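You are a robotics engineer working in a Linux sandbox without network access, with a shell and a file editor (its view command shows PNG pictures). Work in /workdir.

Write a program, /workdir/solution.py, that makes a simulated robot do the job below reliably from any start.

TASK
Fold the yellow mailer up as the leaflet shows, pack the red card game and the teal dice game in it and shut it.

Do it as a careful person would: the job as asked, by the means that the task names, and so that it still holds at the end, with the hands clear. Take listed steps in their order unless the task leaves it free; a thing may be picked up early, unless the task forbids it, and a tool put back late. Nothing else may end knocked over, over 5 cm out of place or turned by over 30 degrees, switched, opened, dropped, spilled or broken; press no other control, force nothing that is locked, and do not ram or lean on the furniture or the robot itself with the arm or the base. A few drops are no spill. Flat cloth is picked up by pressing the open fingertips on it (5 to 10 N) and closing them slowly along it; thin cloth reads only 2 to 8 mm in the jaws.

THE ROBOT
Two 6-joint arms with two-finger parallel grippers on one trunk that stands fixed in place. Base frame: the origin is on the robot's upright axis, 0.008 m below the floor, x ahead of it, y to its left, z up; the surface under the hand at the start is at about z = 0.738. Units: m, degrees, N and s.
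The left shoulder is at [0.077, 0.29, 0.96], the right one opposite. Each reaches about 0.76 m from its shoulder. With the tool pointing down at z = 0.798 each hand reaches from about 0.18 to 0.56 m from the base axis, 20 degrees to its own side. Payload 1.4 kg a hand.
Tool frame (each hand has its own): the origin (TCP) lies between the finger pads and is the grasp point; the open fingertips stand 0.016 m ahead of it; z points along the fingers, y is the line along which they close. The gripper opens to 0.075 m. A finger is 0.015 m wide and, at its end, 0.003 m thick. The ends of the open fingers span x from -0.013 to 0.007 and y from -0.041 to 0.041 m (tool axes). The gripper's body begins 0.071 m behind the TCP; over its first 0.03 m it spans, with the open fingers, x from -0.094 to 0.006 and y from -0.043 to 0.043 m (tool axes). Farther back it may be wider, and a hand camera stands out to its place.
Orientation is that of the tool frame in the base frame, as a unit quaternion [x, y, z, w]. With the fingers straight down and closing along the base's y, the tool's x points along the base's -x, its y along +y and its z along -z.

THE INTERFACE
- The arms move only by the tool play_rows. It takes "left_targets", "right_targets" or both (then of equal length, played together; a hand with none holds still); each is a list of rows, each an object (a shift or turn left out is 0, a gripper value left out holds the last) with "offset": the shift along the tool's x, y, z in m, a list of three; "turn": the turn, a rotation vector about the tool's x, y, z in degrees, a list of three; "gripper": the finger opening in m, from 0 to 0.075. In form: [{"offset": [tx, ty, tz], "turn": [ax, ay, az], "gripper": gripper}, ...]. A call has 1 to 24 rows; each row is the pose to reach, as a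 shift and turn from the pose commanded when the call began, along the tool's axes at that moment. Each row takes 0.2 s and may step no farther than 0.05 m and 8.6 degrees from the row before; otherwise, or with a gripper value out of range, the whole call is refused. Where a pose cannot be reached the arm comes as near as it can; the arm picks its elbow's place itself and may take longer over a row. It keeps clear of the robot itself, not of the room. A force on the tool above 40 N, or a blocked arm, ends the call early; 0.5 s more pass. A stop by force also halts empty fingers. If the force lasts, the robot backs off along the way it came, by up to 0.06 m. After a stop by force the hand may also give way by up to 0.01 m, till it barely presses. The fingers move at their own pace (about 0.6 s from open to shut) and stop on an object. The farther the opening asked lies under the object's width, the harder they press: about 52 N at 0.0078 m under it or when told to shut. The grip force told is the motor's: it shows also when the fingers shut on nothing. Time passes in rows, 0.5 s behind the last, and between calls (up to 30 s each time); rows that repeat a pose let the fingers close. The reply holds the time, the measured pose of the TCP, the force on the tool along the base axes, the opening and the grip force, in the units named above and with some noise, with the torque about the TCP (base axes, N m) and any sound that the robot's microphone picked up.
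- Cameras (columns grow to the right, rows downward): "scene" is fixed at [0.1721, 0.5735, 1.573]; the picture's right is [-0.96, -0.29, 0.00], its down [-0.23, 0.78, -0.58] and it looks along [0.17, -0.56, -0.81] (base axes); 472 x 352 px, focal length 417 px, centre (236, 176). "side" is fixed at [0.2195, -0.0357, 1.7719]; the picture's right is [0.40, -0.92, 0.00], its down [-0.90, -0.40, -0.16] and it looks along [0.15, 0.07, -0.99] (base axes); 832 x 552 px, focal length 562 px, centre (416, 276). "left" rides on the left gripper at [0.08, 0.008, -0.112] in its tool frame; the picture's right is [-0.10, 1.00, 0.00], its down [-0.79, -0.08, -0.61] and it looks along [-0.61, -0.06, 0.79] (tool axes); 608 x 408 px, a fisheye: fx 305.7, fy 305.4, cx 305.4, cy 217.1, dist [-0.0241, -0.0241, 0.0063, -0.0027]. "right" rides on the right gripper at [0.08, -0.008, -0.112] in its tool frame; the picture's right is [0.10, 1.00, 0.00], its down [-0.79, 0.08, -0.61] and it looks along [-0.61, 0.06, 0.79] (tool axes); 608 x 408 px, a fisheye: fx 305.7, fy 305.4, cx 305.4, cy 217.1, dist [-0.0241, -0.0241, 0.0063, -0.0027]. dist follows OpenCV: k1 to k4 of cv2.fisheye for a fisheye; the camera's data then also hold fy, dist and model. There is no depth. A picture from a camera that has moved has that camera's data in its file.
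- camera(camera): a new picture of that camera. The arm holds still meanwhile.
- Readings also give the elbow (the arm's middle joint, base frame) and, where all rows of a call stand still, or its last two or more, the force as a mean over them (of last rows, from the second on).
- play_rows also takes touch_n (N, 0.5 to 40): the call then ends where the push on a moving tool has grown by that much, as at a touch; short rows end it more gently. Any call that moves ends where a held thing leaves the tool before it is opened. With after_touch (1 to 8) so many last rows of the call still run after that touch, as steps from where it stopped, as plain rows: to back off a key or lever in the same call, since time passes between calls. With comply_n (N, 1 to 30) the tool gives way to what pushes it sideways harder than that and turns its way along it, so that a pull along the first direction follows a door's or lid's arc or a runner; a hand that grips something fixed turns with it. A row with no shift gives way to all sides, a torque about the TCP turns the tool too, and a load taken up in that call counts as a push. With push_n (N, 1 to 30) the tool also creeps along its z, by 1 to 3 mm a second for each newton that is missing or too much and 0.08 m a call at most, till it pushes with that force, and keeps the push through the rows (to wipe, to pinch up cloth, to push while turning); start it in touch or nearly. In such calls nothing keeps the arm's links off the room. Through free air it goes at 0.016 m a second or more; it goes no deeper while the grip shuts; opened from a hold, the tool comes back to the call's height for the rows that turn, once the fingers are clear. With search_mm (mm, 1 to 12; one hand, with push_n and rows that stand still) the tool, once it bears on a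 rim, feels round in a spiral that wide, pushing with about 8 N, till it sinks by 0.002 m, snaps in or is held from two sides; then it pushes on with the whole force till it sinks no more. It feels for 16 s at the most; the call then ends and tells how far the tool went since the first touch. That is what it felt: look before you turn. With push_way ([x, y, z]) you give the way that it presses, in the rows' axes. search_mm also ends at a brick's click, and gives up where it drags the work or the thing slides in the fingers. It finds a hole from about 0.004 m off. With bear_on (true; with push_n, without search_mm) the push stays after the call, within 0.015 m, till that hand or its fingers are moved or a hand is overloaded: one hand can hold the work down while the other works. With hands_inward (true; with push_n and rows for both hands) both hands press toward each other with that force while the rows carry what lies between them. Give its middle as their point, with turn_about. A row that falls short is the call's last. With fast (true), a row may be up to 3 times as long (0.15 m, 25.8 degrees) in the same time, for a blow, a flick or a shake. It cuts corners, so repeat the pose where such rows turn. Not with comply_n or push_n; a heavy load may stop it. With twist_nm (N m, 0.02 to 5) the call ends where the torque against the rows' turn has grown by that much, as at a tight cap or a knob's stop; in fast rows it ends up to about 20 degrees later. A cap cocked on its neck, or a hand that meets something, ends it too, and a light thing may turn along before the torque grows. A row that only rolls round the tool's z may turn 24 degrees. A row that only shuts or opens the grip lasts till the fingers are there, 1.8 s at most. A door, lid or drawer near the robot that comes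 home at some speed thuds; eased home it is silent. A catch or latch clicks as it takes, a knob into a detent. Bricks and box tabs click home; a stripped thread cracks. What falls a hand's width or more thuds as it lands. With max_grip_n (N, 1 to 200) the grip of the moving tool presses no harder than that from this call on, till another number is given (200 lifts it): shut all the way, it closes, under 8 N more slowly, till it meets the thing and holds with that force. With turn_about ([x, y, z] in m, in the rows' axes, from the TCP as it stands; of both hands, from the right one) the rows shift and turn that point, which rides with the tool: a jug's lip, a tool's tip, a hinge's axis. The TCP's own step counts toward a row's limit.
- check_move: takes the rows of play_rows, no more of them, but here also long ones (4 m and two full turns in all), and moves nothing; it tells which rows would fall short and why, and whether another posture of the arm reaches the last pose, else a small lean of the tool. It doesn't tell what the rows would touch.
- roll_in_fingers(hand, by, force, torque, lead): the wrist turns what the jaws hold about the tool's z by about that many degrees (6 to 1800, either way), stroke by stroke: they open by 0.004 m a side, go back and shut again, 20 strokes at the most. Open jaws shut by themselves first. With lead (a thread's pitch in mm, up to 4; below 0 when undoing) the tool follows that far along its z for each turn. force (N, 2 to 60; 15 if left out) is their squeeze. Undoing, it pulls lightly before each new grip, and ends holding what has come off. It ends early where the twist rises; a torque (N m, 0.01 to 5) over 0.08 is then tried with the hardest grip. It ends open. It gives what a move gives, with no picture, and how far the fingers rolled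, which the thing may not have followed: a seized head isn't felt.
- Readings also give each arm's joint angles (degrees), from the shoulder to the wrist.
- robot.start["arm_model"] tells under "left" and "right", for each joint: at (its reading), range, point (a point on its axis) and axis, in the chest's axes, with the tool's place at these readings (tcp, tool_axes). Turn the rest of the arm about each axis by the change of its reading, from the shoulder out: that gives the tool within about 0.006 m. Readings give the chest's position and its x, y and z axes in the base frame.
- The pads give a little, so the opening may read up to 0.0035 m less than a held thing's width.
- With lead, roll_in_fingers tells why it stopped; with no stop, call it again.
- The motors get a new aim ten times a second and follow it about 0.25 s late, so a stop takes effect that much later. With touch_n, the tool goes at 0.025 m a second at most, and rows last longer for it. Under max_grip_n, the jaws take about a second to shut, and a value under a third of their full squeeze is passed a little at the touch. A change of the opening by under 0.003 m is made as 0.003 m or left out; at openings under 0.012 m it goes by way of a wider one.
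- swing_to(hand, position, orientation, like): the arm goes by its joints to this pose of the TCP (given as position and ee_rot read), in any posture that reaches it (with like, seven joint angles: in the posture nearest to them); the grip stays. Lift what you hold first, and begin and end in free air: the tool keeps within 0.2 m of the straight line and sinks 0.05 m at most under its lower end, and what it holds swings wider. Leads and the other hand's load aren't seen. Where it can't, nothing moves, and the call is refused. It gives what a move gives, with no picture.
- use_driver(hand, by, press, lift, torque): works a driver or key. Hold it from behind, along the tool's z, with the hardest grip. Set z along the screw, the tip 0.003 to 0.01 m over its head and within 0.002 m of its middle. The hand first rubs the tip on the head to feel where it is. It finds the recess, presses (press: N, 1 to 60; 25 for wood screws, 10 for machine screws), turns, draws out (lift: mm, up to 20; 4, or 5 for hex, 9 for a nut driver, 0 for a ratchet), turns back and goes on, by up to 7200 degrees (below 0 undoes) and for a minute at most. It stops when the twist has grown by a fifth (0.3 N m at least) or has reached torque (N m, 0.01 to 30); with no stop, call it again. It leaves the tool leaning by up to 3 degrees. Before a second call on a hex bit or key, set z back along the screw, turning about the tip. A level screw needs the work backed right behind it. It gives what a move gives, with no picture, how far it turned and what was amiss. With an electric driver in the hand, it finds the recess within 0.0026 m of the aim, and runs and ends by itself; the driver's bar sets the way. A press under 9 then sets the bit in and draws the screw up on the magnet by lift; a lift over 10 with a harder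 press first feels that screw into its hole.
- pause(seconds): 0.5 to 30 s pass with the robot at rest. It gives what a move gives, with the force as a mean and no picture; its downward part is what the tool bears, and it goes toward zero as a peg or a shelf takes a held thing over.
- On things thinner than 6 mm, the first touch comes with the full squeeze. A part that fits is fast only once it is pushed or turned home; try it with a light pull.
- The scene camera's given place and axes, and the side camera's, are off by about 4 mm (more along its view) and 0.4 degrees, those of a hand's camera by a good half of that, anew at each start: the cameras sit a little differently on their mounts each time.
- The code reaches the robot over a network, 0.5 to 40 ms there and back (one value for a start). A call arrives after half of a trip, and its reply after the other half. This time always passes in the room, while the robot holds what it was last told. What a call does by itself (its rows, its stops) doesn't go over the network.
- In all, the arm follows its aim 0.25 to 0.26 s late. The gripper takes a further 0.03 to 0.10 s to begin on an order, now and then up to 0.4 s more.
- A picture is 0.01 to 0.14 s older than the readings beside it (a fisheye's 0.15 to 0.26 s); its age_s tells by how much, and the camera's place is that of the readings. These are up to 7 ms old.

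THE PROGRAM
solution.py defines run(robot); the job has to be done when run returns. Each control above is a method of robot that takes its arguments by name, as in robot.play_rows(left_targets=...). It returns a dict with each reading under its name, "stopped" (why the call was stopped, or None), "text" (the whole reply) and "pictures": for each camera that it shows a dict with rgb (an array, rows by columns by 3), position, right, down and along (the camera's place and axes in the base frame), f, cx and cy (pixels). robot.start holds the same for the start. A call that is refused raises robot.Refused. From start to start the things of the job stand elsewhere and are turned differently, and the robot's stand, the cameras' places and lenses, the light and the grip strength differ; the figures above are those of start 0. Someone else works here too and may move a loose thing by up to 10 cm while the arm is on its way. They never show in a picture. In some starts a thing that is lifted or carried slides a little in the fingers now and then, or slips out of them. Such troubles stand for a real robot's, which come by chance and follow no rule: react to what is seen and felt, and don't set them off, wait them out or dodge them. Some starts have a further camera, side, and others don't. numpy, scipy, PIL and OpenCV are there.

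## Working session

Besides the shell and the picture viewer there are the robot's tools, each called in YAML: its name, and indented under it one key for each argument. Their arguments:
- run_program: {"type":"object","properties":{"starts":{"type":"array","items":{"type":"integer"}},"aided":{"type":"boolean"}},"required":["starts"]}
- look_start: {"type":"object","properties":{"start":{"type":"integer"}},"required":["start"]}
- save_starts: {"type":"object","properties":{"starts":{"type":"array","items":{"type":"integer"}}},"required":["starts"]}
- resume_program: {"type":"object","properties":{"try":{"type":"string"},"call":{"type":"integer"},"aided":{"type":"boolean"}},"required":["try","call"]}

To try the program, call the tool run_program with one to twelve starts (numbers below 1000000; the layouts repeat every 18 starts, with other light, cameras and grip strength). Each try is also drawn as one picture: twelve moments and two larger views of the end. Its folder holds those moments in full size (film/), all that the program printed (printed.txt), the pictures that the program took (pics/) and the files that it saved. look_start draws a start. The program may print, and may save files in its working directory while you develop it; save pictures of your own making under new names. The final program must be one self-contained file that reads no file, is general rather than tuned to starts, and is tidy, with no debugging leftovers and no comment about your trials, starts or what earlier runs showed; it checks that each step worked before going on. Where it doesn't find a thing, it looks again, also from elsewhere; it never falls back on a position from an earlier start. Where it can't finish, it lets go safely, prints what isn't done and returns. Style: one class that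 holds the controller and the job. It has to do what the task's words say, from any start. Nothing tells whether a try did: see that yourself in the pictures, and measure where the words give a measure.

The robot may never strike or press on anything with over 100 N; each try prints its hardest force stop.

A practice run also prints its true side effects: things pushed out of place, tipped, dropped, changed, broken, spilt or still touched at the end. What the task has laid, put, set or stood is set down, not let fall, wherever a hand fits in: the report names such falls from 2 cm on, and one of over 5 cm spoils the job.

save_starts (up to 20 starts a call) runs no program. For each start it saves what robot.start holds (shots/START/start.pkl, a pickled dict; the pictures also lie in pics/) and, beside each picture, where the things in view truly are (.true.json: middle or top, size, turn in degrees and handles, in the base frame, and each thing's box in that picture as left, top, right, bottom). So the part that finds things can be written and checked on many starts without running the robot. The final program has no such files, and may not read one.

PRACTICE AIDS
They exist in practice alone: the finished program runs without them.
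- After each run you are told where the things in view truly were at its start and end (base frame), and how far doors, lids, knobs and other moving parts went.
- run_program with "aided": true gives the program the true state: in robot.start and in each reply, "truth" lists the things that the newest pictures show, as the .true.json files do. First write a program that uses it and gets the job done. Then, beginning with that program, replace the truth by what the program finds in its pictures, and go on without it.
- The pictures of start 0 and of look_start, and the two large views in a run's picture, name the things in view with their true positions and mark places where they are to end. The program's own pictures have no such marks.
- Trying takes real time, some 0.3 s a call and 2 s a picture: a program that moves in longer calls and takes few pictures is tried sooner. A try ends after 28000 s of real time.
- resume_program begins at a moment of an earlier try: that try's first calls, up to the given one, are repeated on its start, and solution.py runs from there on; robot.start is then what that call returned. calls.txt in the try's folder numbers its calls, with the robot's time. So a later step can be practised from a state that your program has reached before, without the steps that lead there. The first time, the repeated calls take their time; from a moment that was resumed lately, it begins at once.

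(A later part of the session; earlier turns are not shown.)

```bash
cd /workdir && wc -l src/*.py && cat src/p1_head.py
```

```text
  106 src/dev.py
  341 src/p1_head.py
  238 src/p2_ctl.py
  337 src/p3_vis.py
  473 src/p4_job.py
 1495 total
"""Fold a roll-end mailer from its flat blank, pack two games into it and shut it.

Lengths are in mm and angles in degrees. The mailer's frame sits on the table under the middle of
its floor: u runs toward the lid, v to the left, w up. A waypoint of a hand is written for the left
hand and mirrored for the right one, so that positive v always means the hand's own side.
"""
import contextlib
import re

import cv2
import numpy as np
from scipy.ndimage import map_coordinates
from scipy.optimize import least_squares
from scipy.spatial.transform import Rotation

X, Y, Z = np.eye(3)
LEFT, RIGHT = 1, -1
HAND = {LEFT: 'left', RIGHT: 'right'}
DOWN = np.diag([-1.0, 1.0, -1.0])
FINGERTIP = 16.0
OPEN = 75.0
JOINT_RANGE = np.array([[-148, -88, 2, -88, 2, -118], [173, 118, 175, 88, 178, 118]], float)
JOINT_LAG = np.array([0.25, 0.82, 0.47, 0.44, 0.53, 0.43])
JOINT_STIFFNESS = np.array([72, 72, 72, 10, 12, 12.0])  # N m per radian
FLEX = 0.09  # how much the links bend, unseen, for each degree that a joint gives way
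TABLE_GUESS = 730.0

# Errors of an arm: six joint offsets, shift of its base, sag of shoulder and wrist, seat of its camera.
ARM_ERROR = np.r_[np.zeros(9), 1.2, 8.5, np.zeros(6)]
ARM_SPREAD = np.r_[1.5, 1.5, 1.5, 3, 3, 3, 12, 6, 6, 1.0, 3.0, 3, 3, 3, 0.3, 0.3, 0.3]
VIEW_SLACK = np.r_[1.5, 1.5, 1.5, 0.3, 0.3, 0.3]  # what is left of them in a hand camera's pose after calibration

GAMES = {'red': (88.0, 52.0, 22.0), 'teal': (80.0, 50.0, 24.0)}
CUBE = np.array([(x, y, z) for x in (-0.5, 0.5) for y in (-0.5, 0.5) for z in (-0.5, 0.5)])
CARD = 3.0
HALF_DEPTH, HALF_WIDTH, HEIGHT = 64.0, 93.5, 60.5
EAR_HINGE, EAR_TIP, SIDE_TIP, WING_HINGE, LID_LENGTH = 90.0, 148.5, 215.0, 82.0, 125.5
LATCHED = {'outer': 90, 'top': 82, 'inner': 98, 'front ear': 90, 'back ear': 90}
# A point and the axis of each crease of the lid, when that stands upright on the finished tray.
LID_CREASE = np.array([HALF_DEPTH, 0, HEIGHT]), -Y
WING_CREASE = np.array([HALF_DEPTH, WING_HINGE, 0]), Z
TUCK_CREASE = np.array([HALF_DEPTH, 0, HEIGHT + LID_LENGTH]), -Y


def both_sides(half):
    return half + [(u, -v) for u, v in reversed(half)]


def blank_panels():
    """Each panel of the flat blank: its parent, a point of its crease, the way it extends, its outline."""
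    panels = {
        'floor': (None, (0, 0), (1, 0), both_sides([(-64, 93.5), (64, 93.5)])),
        'front': ('floor', (-64, 0), (-1, 0), both_sides([(-64, 90), (-123, 90), (-123, 10), (-114, 4)])),
        'back': ('floor', (64, 0), (1, 0), both_sides([(64, 90), (123.5, 90)])),
        'lid': ('back', (123.5, 0), (1, 0), both_sides([(123.5, 82), (249, 82)])),
        'tuck': ('lid', (249, 0), (1, 0), both_sides([(249, 78), (281, 78), (295, 72), (301, 58)])),
    }
    ear = [(67, 90), (67, 144), (71, 148.5), (106, 148.5), (119, 123), (121, 90)]
    tab = [(62, 159), (59.5, 215), (46, 215), (45, 218), (23, 218), (22, 215)]
    wing = [(126, 82), (128, 92), (133, 101), (142, 110), (156, 120), (178, 131.5), (225, 131.5), (241.5, 82)]
    for side in HAND:
        for name, parent, crease, outline in (
                ('outer', 'floor', 93.5, [(-66, 93.5), (66, 93.5), (66, 152.5), (-66, 152.5)]),
                ('top', ('outer', side), 152.5, [(-62, 152.5), (62, 152.5), (62, 159), (-62, 159)]),
                ('inner', ('top', side), 159, tab + [(-u, v) for u, v in reversed(tab)]),
                ('front ear', 'front', 90, [(-u, v) for u, v in ear]),
                ('back ear', 'back', 90, ear),
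                ('wing', 'lid', 82, wing)):
            panels[name, side] = (parent, (0, side * crease), (0, side), [(u, side * v) for u, v in outline])
    return panels


PANELS = blank_panels()
NAMES = list(PANELS)
# The mailer's state is x, y, table height, yaw and then the fold angle of each panel; FOLD indexes these.
FOLD = {name: 3 + i for i, name in enumerate(NAMES) if i}


def blank_chart():
    """Which panel lies at each half millimetre of the flat blank (-1 for none)."""
    chart = np.full((1280, 1280), -1, np.int32)
    for i, (_, _, _, outline) in enumerate(PANELS.values()):
        cv2.fillPoly(chart, [np.round(np.array(outline)[:, ::-1] * 2 + 640).astype(np.int32)], i)
    return chart


def blank_rims(spacing=5.0):
    """Samples along the rims of all panels: panel number, place and outward direction in the flat blank."""
    samples = []
    for i, (_, _, _, outline) in enumerate(PANELS.values()):
        corners = np.c_[outline, np.full(len(outline), CARD / 2)]
        following = np.roll(corners, -1, 0)
        winding = np.sign(np.cross(corners, following)[:, 2].sum())
        for a, b in zip(corners, following):
            count = int(np.linalg.norm(b - a) / spacing)
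            outward = winding * np.cross(unit(b - a), Z)
            samples += [(i, a + (b - a) * (k + 0.5) / count, outward) for k in range(count)]
    return [np.array(column) for column in zip(*samples)]


def hangs_on(name, crease):
    return name == crease or (name is not None and hangs_on(PANELS[name][0], crease))


def unit(vector):
    return vector / (np.linalg.norm(vector, axis=-1, keepdims=True) + 1e-12)


def turn(axis, angle=1.0):
    return cv2.Rodrigues(np.radians(angle) * np.asarray(axis, float))[0]


def pose(axes=np.eye(3), origin=(0, 0, 0)):
    matrix = np.eye(4)
    matrix[:3, :3], matrix[:3, 3] = axes, origin
    return matrix


def carry(matrix, points):
    return np.asarray(points, float) @ matrix[:3, :3].T + matrix[:3, 3]


def nudged(matrix, change):
    """The pose shifted by change[:3] and turned about its own origin by change[3:], along the base axes."""
    return pose(turn(change[3:]) @ matrix[:3, :3], matrix[:3, 3] + change[:3])


def difference(a, b):
    return np.r_[a[:3, 3] - b[:3, 3], Rotation.from_matrix(a[:3, :3] @ b[:3, :3].T).as_rotvec(degrees=True)]


def polar(radius, angle):
    return radius * np.cos(np.radians(angle)), radius * np.sin(np.radians(angle))


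CHART = blank_chart()
RIM_PANEL, RIM_PLACE, RIM_OUTWARD = blank_rims()
MOVED_BY = np.array([[hangs_on(name, crease) for crease in NAMES] for name in NAMES])


def mailer_frame(state):
    return pose(turn(Z, state[3]), state[:3])


def panel_poses(state):
    """The pose that takes each panel from the flat blank to the base frame, and its crease's point and axis."""
    poses, pivots, axes = [mailer_frame(state)], [state[:3]], [Z]
    for name in NAMES[1:]:
        parent, point, way, _ = PANELS[name]
        above, pivot, axis = poses[NAMES.index(parent)], np.r_[point, CARD / 2], np.r_[way[1], -way[0], 0]
        bend = turn(axis, state[FOLD[name]])
        poses.append(above @ pose(bend, pivot - bend @ pivot))
        pivots.append(carry(above, pivot))
        axes.append(above[:3, :3] @ axis)
    return np.array(poses), np.array(pivots), np.array(axes)


def first_hit(poses, eye, rays):
    """For each ray from the eye, the nearest panel that it meets (-1 for none) and how far away."""
    start = np.einsum('pji,pj->pi', poses[:, :3, :3], eye - poses[:, :3, 3])[:, None]
    way = rays @ poses[:, :3, :3]
    reach = (CARD / 2 - start[..., 2]) / (way[..., 2] + 1e-12)
    cell = np.clip((start[..., :2] + reach[..., None] * way[..., :2]) * 2 + 640.5, 0, 1279).astype(int)
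    met = (CHART[cell[..., 0], cell[..., 1]] == np.arange(len(poses))[:, None]) & (reach > 0)
    reach = np.where(met, reach, 1e6)
    return np.where(met.any(0), reach.argmin(0), -1), reach.min(0)


def arm_chain(side, joints):
    """The tool's pose at these joint angles, and the places of shoulder, elbow and both wrist joints."""
    axes = turn(Z, -side * joints[0])
    places = [np.array([60.0, 300.0 * side, 960.0]) + axes @ [20, 0, 0]]
    for angle, link in ((joints[1], [0, 0, 264]), (joints[2] - 90, [245, 0, 60]), (joints[3], [74, 0, 0])):
        axes = axes @ turn(Y, angle)
        places.append(places[-1] + axes @ link)
    axes = axes @ turn(Z, side * (joints[4] - 90)) @ turn(X, -side * joints[5]) @ turn(Y, 90)
    return pose(axes, places[-1] + axes @ [44, 0, 166.4]), places


def arm_joints(side, tool):
    """The joint angles that put the tool at this pose, whatever their ranges."""
    axes = tool[:3, :3]
    wrist = carry(tool, [-44, 0, -166.4]) - [60, 300 * side, 960]
    heading = np.degrees(np.arctan2(wrist[1], wrist[0]))
    plane = turn(Z, heading)
    along = plane.T @ axes[:, 2]
    yaw, pitch = np.degrees([np.arcsin(np.clip(along[1], -1, 1)), np.arctan2(-along[2], along[0])])
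    hand = plane @ turn(Y, pitch)
    rest = (hand @ turn(Z, yaw)).T @ axes @ turn(Y, -90)
    out, _, up = plane.T @ (wrist - hand @ [74, 0, 0]) - [20, 0, 0]
    upper, fore, span = 264.0, np.hypot(245, 60), np.hypot(out, up)
    lift = np.arccos(np.clip((upper ** 2 + span ** 2 - fore ** 2) / (2 * upper * span), -1, 1))
    bend = np.arccos(np.clip((upper ** 2 + fore ** 2 - span ** 2) / (2 * upper * fore), -1, 1))
    shoulder = 90 - np.degrees(np.arctan2(up, out) + lift)
    elbow = 180 - np.degrees(bend - np.arctan2(60, 245))
    roll = np.degrees(np.arctan2(rest[2, 1], rest[1, 1]))
    return np.array([-side * heading, shoulder, elbow, pitch - shoulder - elbow + 90, 90 + side * yaw, -side * roll])


def joint_errors(joints, error):
    """How far each joint truly stands beyond its reading: an offset, and sag under the hand's weight."""
    upper, fore, hand = np.radians(np.cumsum(joints[1:4]) - [0, 90, 90])
    overhang = (0.074 + 0.03 * np.sin(np.radians(joints[4]))) * np.cos(hand)
    stretch = 0.264 * np.sin(upper) + 0.25 * np.cos(fore) + overhang
    return error[:6] + [0, error[9] * (stretch - 0.35), 0, error[10] * (overhang - 0.05), 0, 0]


def true_tool(side, joints, error):
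    return pose(origin=error[6:9]) @ arm_chain(side, joints + joint_errors(joints, error))[0]


def joints_for(side, tool, error):
    """The readings at which the tool truly has this pose."""
    true = arm_joints(side, pose(origin=-error[6:9]) @ tool)
    return true - joint_errors(true - error[:6], error)


def joints_in_range(side, tool, error, tip):
    """Joint readings for this pose of the tool; where it is out of reach, only the point tip keeps its place."""
    low, high = JOINT_RANGE[0] + [2, 2, 28, 4, 3, 2], JOINT_RANGE[1] - [2, 2, 2, 4, 2, 2]
    joints = joints_for(side, tool, error)
    for _ in range(6 * np.any((joints < low) | (joints > high))):
        joints = np.clip(joints, low, high)
        moves = levers(side, joints, tip) * ((joints > low) & (joints < high))[:, None]
        missing = (carry(tool, tip) - carry(true_tool(side, joints, error), tip)) / 1000
        joints += np.degrees(moves @ np.linalg.solve(moves.T @ moves + 0.03 ** 2 * np.eye(3), missing))
    return np.clip(joints, low, high)


def levers(side, joints, tip):
    """How far a point of the tool moves (m) for a radian of each joint."""
    tips = [carry(arm_chain(side, joints + step)[0], tip) for step in np.eye(7, 6) * 0.01]
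    return np.degrees(np.array(tips[:6]) - tips[6]) / 10


def hand_parts(side, gap):
    """The corners of the convex parts of a hand in its tool frame: fingers, rail, motor and camera."""
    def block(xs, ys, zs):
        return np.array([(x, y, z) for x in xs for y in ys for z in zs], float)

    levels = ((16, -5, 3), (-6, -27, 6.5), (-45, -92, 20), (-58, -92, 22))
    parts = [np.vstack([block((6, back), (jaw * gap / 2, jaw * (gap / 2 + thick)), [z]) for z, back, thick in pair])
             for jaw in (1, -1) for pair in zip(levels, levels[1:])]
    return parts + [block((-94, 6), (-43, 43), (-58, -80)), block((-72, -16), (-28, 28), (-80, -195)),
                    block((64, 98), (side * 7 - 17, side * 7 + 17), (-104, -136))]


def project(view, points):
    """The pixels (column, row) at which a camera sees these points of the base frame."""
    lens = view['lens']
    x, y, z = np.moveaxis((points - view['pose'][:3, 3]) @ view['pose'][:3, :3], -1, 0)
    if lens.get('model') == 'fisheye':
        radius = np.hypot(x, y) + 1e-9
        angle = np.minimum(np.arctan2(radius, z), 1.5)
        scale = angle * np.polyval(np.r_[np.asarray(lens['dist'])[::-1], 1], angle ** 2) / radius
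    else:
        scale = 1 / np.maximum(z, 1.0)
    return np.stack([lens['cx'] + lens['f'] * scale * x, lens['cy'] + lens.get('fy', lens['f']) * scale * y], -1)


def sample(image, pixels, outside=0.0):
    return map_coordinates(image, [pixels[..., 1], pixels[..., 0]], order=1, cval=outside)


def ramp(value, low, high):
    return np.clip((value - low) / (high - low), 0, 1)


def blend(value, table):
    """Interpolate between the rows of a table that is keyed by value."""
    return np.array([np.interp(value, list(table), column) for column in zip(*table.values())])


def at(u, v, w, tilt=0.0, pitch=0.0, yaw=0.0, gap=0.0, finger=0.0, force=(0, 0, 0)):
    """A waypoint: where a fingertip is in the mailer's frame, how the hand is held and what it pushes with (N).

    tilt leans the hand out to its own side, pitch leans it back toward the robot, and yaw swings its
    camera from the robot's side outward. finger picks the pad that is meant: +1 the outer one (the far
    one at yaw 90), -1 the other one, 0 the middle between them.
    """
    return np.array([u, v, w, tilt, pitch, yaw, gap, finger, *force], float)


def pushing(u=0.0, v=0.0, w=0.0):
    return at(0, 0, 0, force=(u, v, w))


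def unloaded(point):
    return np.r_[point[:8], 0, 0, 0]


def fingertip(side, gap, finger):
    return [0, side * finger * gap / 2, FINGERTIP]


def tool_at(side, frame, point):
    u, v, w, tilt, pitch, yaw, gap, finger = point[:8]
    axes = turn(X, -side * tilt) @ turn(Y, -pitch) @ turn(Z, -side * yaw) @ DOWN
    return frame @ pose(axes, [u, side * v, w] - axes @ fingertip(side, gap, finger))


def standing(point):
    """The waypoint raised so that its height is that of the fingertips' lowest corner."""
    corners = carry(tool_at(LEFT, np.eye(4), point), np.vstack(hand_parts(LEFT, point[6])[:6]))
    return point + at(0, 0, point[2] - corners[:, 2].min())


def waypoint_of(side, frame, tool, gap, finger=0.0, force=(0, 0, 0)):
    local = np.linalg.inv(frame) @ tool
    u, v, w = carry(local, fingertip(side, gap, finger))
    tilt, pitch, yaw = Rotation.from_matrix(local[:3, :3] @ DOWN).as_euler('XYZ', degrees=True)
    return at(u, side * v, w, -side * tilt, -pitch, -side * yaw, gap, finger, force)


def turned(point, pivot, axis, angle, share=1.0):
    """A waypoint and its force carried round an axis; the hand turns along by this share of the angle."""
    bend = turn(axis, angle)
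    axes = turn(axis, share * angle) @ tool_at(LEFT, np.eye(4), point)[:3, :3]
    held = waypoint_of(LEFT, np.eye(4), pose(axes), 0)[3:6]
    return np.r_[pivot + bend @ (point[:3] - pivot), held, point[6:8], bend @ point[8:]]


def swung(point, crease, angle, share=0.0):
    """A waypoint carried round a crease of the flat blank."""
    _, place, way, _ = PANELS[crease if crease in PANELS else (crease, LEFT)]
    return turned(point, np.r_[place, CARD / 2], [way[1], -way[0], 0], angle, share)


def withdrawn(point, distance, gap=None):
    """The waypoint drawn back along the fingers, without its force."""
    back = unloaded(point) - at(*distance * tool_at(LEFT, np.eye(4), point)[:3, 2])
    return back if gap is None else np.r_[back[:6], gap, back[7:]]


def viewpoint(eye, subject):
    """The waypoint that puts a hand's camera at eye, with the subject just above the open fingers."""
    u, v, w = np.subtract(subject, eye)
    axes = turn(Z, np.degrees(np.arctan2(v, u))) @ turn(Y, 22 - np.degrees(np.arctan2(np.hypot(u, v), -w))) @ DOWN
    return waypoint_of(LEFT, np.eye(4), pose(axes, eye - axes @ [80, 7, -112]), OPEN)
```

```bash
cd /workdir && cat src/p2_ctl.py
```

```text
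class MailerJob:
    """Controller, perception and the steps of the job."""

    def __init__(self, robot):
        self.robot = robot
        self.reading = robot.start
        self.error = {side: ARM_ERROR.copy() for side in HAND}
        self.lag = {side: np.array([-JOINT_LAG, JOINT_LAG]) for side in HAND}
        self.heading = {side: np.zeros(6) for side in HAND}
        self.command = {side: self.read_tool(side) for side in HAND}
        self.aim = {side: self.read_joints(side) for side in HAND}
        self.gap = {side: OPEN for side in HAND}
        self.gripping = set()
        self.astray = False
        self.clicks = 0
        self.games = {}
        self.packed = set()
        self.ahead = None
        self.pin = None
        self.force = {side: np.zeros(3) for side in HAND}
        self.strain = {side: np.zeros(6) for side in HAND}
        self.state = np.r_[0, 0, TABLE_GUESS, np.zeros(len(NAMES))]

    # ---- Readings and motion

    @property
    def frame(self):
        return mailer_frame(self.state)

    @property
    def near(self):
        return LEFT if self.state[1] > 0 else RIGHT

    def angle(self, name, side=None):
        return self.state[FOLD[(name, side) if side else name]]

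    def read_tool(self, side):
        axes = Rotation.from_quat(self.reading[HAND[side] + '_ee_rot']).as_matrix()
        return pose(axes, 1000 * np.asarray(self.reading[HAND[side] + '_position']))

    def read_joints(self, side):
        return arm_joints(side, self.read_tool(side))

    def read_gap(self, side):
        return 1000 * self.reading[HAND[side] + '_width']

    def give(self, side):
        """How far each joint is held back from its command by more than its own friction."""
        return arm_joints(side, self.command[side]) - self.read_joints(side) - self.friction(side)

    def friction(self, side):
        share = (self.heading[side] + 1) / 2
        return (1 - share) * self.lag[side][0] + share * self.lag[side][1]

    def tool(self, side):
        return true_tool(side, self.read_joints(side) - FLEX * self.give(side), self.error[side])

    def where(self, side, finger=0.0):
        """The waypoint at which a hand truly is."""
        return waypoint_of(side, self.frame, self.tool(side), self.read_gap(side), finger)

    def target(self, side, finger=0.0):
        """The waypoint to which a hand was last sent."""
        tool = true_tool(side, self.aim[side], self.error[side])
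        return waypoint_of(side, self.frame, tool, self.gap[side], finger, self.force[side])

    def swing(self, side, point=None):
        """Go to a waypoint in free air, or stay, by an absolute command, after which the commanded pose is known."""
        tool = self.read_tool(side)
        if point is not None:
            self.aim[side] = joints_for(side, tool_at(side, self.frame, point), self.error[side])
            tool = arm_chain(side, self.aim[side])[0]
        self.reading = self.robot.swing_to(hand=HAND[side], position=(tool[:3, 3] / 1000).tolist(),
                                           orientation=Rotation.from_matrix(tool[:3, :3]).as_quat().tolist(),
                                           like=list(self.reading[HAND[side] + '_joint angles']))
        self.command[side] = tool

    def go(self, paths, step=25.0, **options):
        """Lead the hands through their waypoints together, by at most step mm a row."""
        count = max(map(len, paths.values()))
        paths = {side: np.array([self.target(side, path[0][7]), *path, *[path[-1]] * (count - len(path))])
                 for side, path in paths.items()}
        rows = {side: [] for side in paths}
        for leg in np.diff(list(paths.values()), axis=1).swapaxes(0, 1):
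            length = np.linalg.norm(leg[:, :3], axis=1) + np.abs(leg[:, 6]) / 2 + 2 * np.linalg.norm(leg[:, 8:], axis=1)
            count = int(max(length.max() / step, np.linalg.norm(leg[:, 3:6], axis=1).max() / 6)) + 1
            for change, (side, path) in zip(leg, paths.items()):
                start = rows[side][-1] if rows[side] else path[0]
                rows[side] += [start + change * (k + 1) / count for k in range(count)]
        return self.play({side: [self.lead(side, row) for row in rows[side]] for side in rows}, **options)

    def lead(self, side, point):
        """The command for a waypoint: each soft joint is sent on by what the push and its friction hold it back."""
        tip = fingertip(side, *point[6:8])
        joints = joints_in_range(side, tool_at(side, self.frame, point), self.error[side], tip)
        force = self.frame[:3, :3] @ (point[8:] * [1, side, 1])
        strain = (1 + FLEX) * np.degrees(levers(side, joints, tip) @ force / JOINT_STIFFNESS)
        change = joints + strain - self.aim[side] - self.strain[side]
        self.heading[side] = np.clip(self.heading[side] + change / 0.12, -1, 1)
        self.aim[side], self.strain[side], self.gap[side], self.force[side] = joints, strain, point[6], point[8:]
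        joints = joints + strain + self.friction(side)
        return arm_chain(side, np.clip(joints, JOINT_RANGE[0] + 1, JOINT_RANGE[1] - 1))[0], point[6]

    def play(self, plan, tries=8, **options):
        """Send lists of (pose, gap) to the arms. A stop because card has slid out of the jaws is passed over."""
        rows = {side: [(self.command[side], None)] for side in plan}
        for entries in zip(*plan.values()):
            steps = [difference(tool, rows[side][-1][0]) for side, (tool, _) in zip(plan, entries)]
            count = int(max(max(np.linalg.norm(s[:3]) / 48, np.linalg.norm(s[3:]) / 8.4) for s in steps)) + 1
            for side, step, (_, gap) in zip(plan, steps, entries):
                start = rows[side][-1][0]
                rows[side] += [(nudged(start, step * (k + 1) / count), gap) for k in range(count)]
        total = max(map(len, rows.values()))
        for first in range(1, total, 24):
            targets = {}
            for side in plan:
                back = np.linalg.inv(self.command[side])
                steps = [(difference(back @ tool, np.eye(4)), gap) for tool, gap in rows[side][first:first + 24]]
                targets[HAND[side] + '_targets'] = [
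                    {'offset': (s[:3] / 1000).tolist(), 'turn': s[3:].tolist(),
                     'gripper': 0.0 if side in self.gripping else float(np.clip(gap, 0, OPEN)) / 1000}
                    for s, gap in steps]
                self.command[side] = rows[side][first + len(steps) - 1][0]
            self.reading = self.robot.play_rows(**targets, **options)
            self.clicks += str(self.reading.get('heard')).count('click')
            stopped = self.reading['stopped']
            if stopped:
                row = first + int(re.search(r'row (\d+)', stopped + ' row 1')[1]) - 1
                left = {side: [(self.command[side], self.gap[side])] * (total - row) for side in HAND}
                left.update({side: rows[side][row:] for side in plan})
                for side in HAND:
                    self.command[side] = self.read_tool(side)
                    with contextlib.suppress(self.robot.Refused):
                        self.swing(side)
                if 'left the tool' in stopped and tries:
                    return self.play(left, tries - 1, **options)
            short = [float(metres) for metres in re.findall(r'short by ([\d.]+) m', self.reading['text'])]
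            self.astray |= 'out of reach' in self.reading['text']
            if stopped or max(short, default=0) > 0.008:
                raise RuntimeError('a move ended early')

    def wait(self, seconds):
        self.reading = self.robot.pause(seconds=seconds)

    def grip(self, force, *sides):
        """Shut the fingers with this force, and keep them pressing until let_go."""
        self.gripping |= set(sides)
        self.play({side: [(self.command[side], 0.0)] * 4 for side in sides}, max_grip_n=force)
        self.gap.update({side: self.read_gap(side) for side in sides})

    def jaws(self, gap, *sides):
        """Move only the fingers."""
        self.gripping -= set(sides)
        self.gap.update(dict.fromkeys(sides, gap))
        self.play({side: [(self.command[side], gap)] * 3 for side in sides}, max_grip_n=200)

    def learn_lag(self, side, trust):
        """After a move through free air, note by how much each joint has stayed behind its command."""
        behind = np.clip(arm_joints(side, self.command[side]) - self.read_joints(side), -2.5, 2.5)
        for way, lag in zip((-1, 1), self.lag[side]):
            lag += trust * (behind - lag) * (way * self.heading[side] > 0.9)

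    def settle(self, *sides, within=1.2):
        """In free air, creep up on the last waypoint until the fingertips are there."""
        for _ in range(3):
            plan = {}
            for side in sides:
                if np.linalg.norm((self.where(side) - self.target(side))[:3]) > within:
                    self.learn_lag(side, 0.8)
                    missing = self.aim[side] - self.read_joints(side)
                    self.heading[side] = np.where(np.abs(missing) > 0.08, np.sign(missing), self.heading[side])
                    plan[side] = [self.lead(side, self.target(side))]
            if not plan:
                break
            self.play(plan)

    def bend(self, side, path, first, last, back=None, stride=12.0, dwell=0.0):
        """Push a panel along path(angle), a stride at a time, harder while the finger lags; then ease it back.

        Gives False if the finger stalls or comes off the path.
        """
        angles = np.linspace(first, last, 150)
        points = np.array([path(angle) for angle in angles])
        along = np.r_[0, np.cumsum(np.linalg.norm(np.diff(points[:, :3], axis=0), axis=1))]
        ways, push, done, stalls = unit(np.gradient(points[:, :3], axis=0)), 0.0, 0.0, 0
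        while done < along[-1] - 2 and stalls < 6:
            goal = np.abs(along - done - stride).argmin()
            self.go({side: [points[goal] + pushing(*push * ways[goal])]}, step=7)
            offsets = self.where(side, points[goal, 7])[:3] - points[:, :3]
            nearest = np.linalg.norm(offsets, axis=1).argmin()
            reached = along[nearest] + offsets[nearest] @ ways[nearest]
            if np.linalg.norm(np.cross(offsets[nearest], ways[nearest])) > 18:
                break
            push = np.clip(push + 0.1 * (along[goal] - reached) + 0.3 * stalls, -4, 5)
            done, stalls = max(done, reached), (stalls + 1) * (reached < done + 1)
        if dwell:
            self.wait(dwell)
        if back is not None:
            retreat = np.linspace(angles[nearest], min(back, (first + angles[nearest]) / 2), 7)
            self.go({side: [unloaded(path(angle)) for angle in retreat]}, step=15)
        return done > along[-1] - 6

    def steer(self, side, path):
        """Keep a fingertip on its waypoints against a load that isn't known well. Gives False if it strays."""
        extra = np.zeros(3)
        for point in path:
            self.go({side: [point + pushing(*extra)]}, step=8)
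            missing = (point - self.where(side, point[7]))[:3]
            extra = np.clip(extra + 0.11 * missing, -4, 4)
            if np.linalg.norm(missing) > 20:
                return False
        return True

    def land(self, points):
        """Lower fingertips gently onto their waypoints, and only then press."""
        self.go({side: [unloaded(point) + at(0, 0, 35)] for side, point in points.items()})
        self.go({side: [unloaded(point) + at(0, 0, 7)] for side, point in points.items()}, step=9)
        self.settle(*points, within=2.5)
        self.go({side: [unloaded(point), point] for side, point in points.items()}, step=8)

    def rise(self, *sides, height=40.0):
        """Stop pushing and lift the fingertips straight up."""
        here = {side: unloaded(self.target(side)) for side in sides}
        self.go({side: [point, point + at(0, 0, height)] for side, point in here.items()}, step=15)

    def hover(self, points, height=90.0):
        self.go({side: [np.r_[point[:2], height, unloaded(point)[3:]]] for side, point in points.items()})

    def back_off(self):
        """After a step has gone wrong: stop pushing, let go, draw the fingers out and fix the commanded poses anew."""
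        for side in sorted(HAND, key=lambda one: -self.force[one][2]):
            here = self.where(side)
            out = withdrawn(here, 70 * (here[2] < 230), min(here[6] + 20 * (side in self.gripping or 1 < here[6] < 15), OPEN))
            for move in (lambda: self.go({side: [here]}), lambda: self.jaws(out[6], side),
                         lambda: self.go({side: [out]}, step=12), lambda: self.swing(side, self.target(side))):
                with contextlib.suppress(RuntimeError, self.robot.Refused):
                    move()
```

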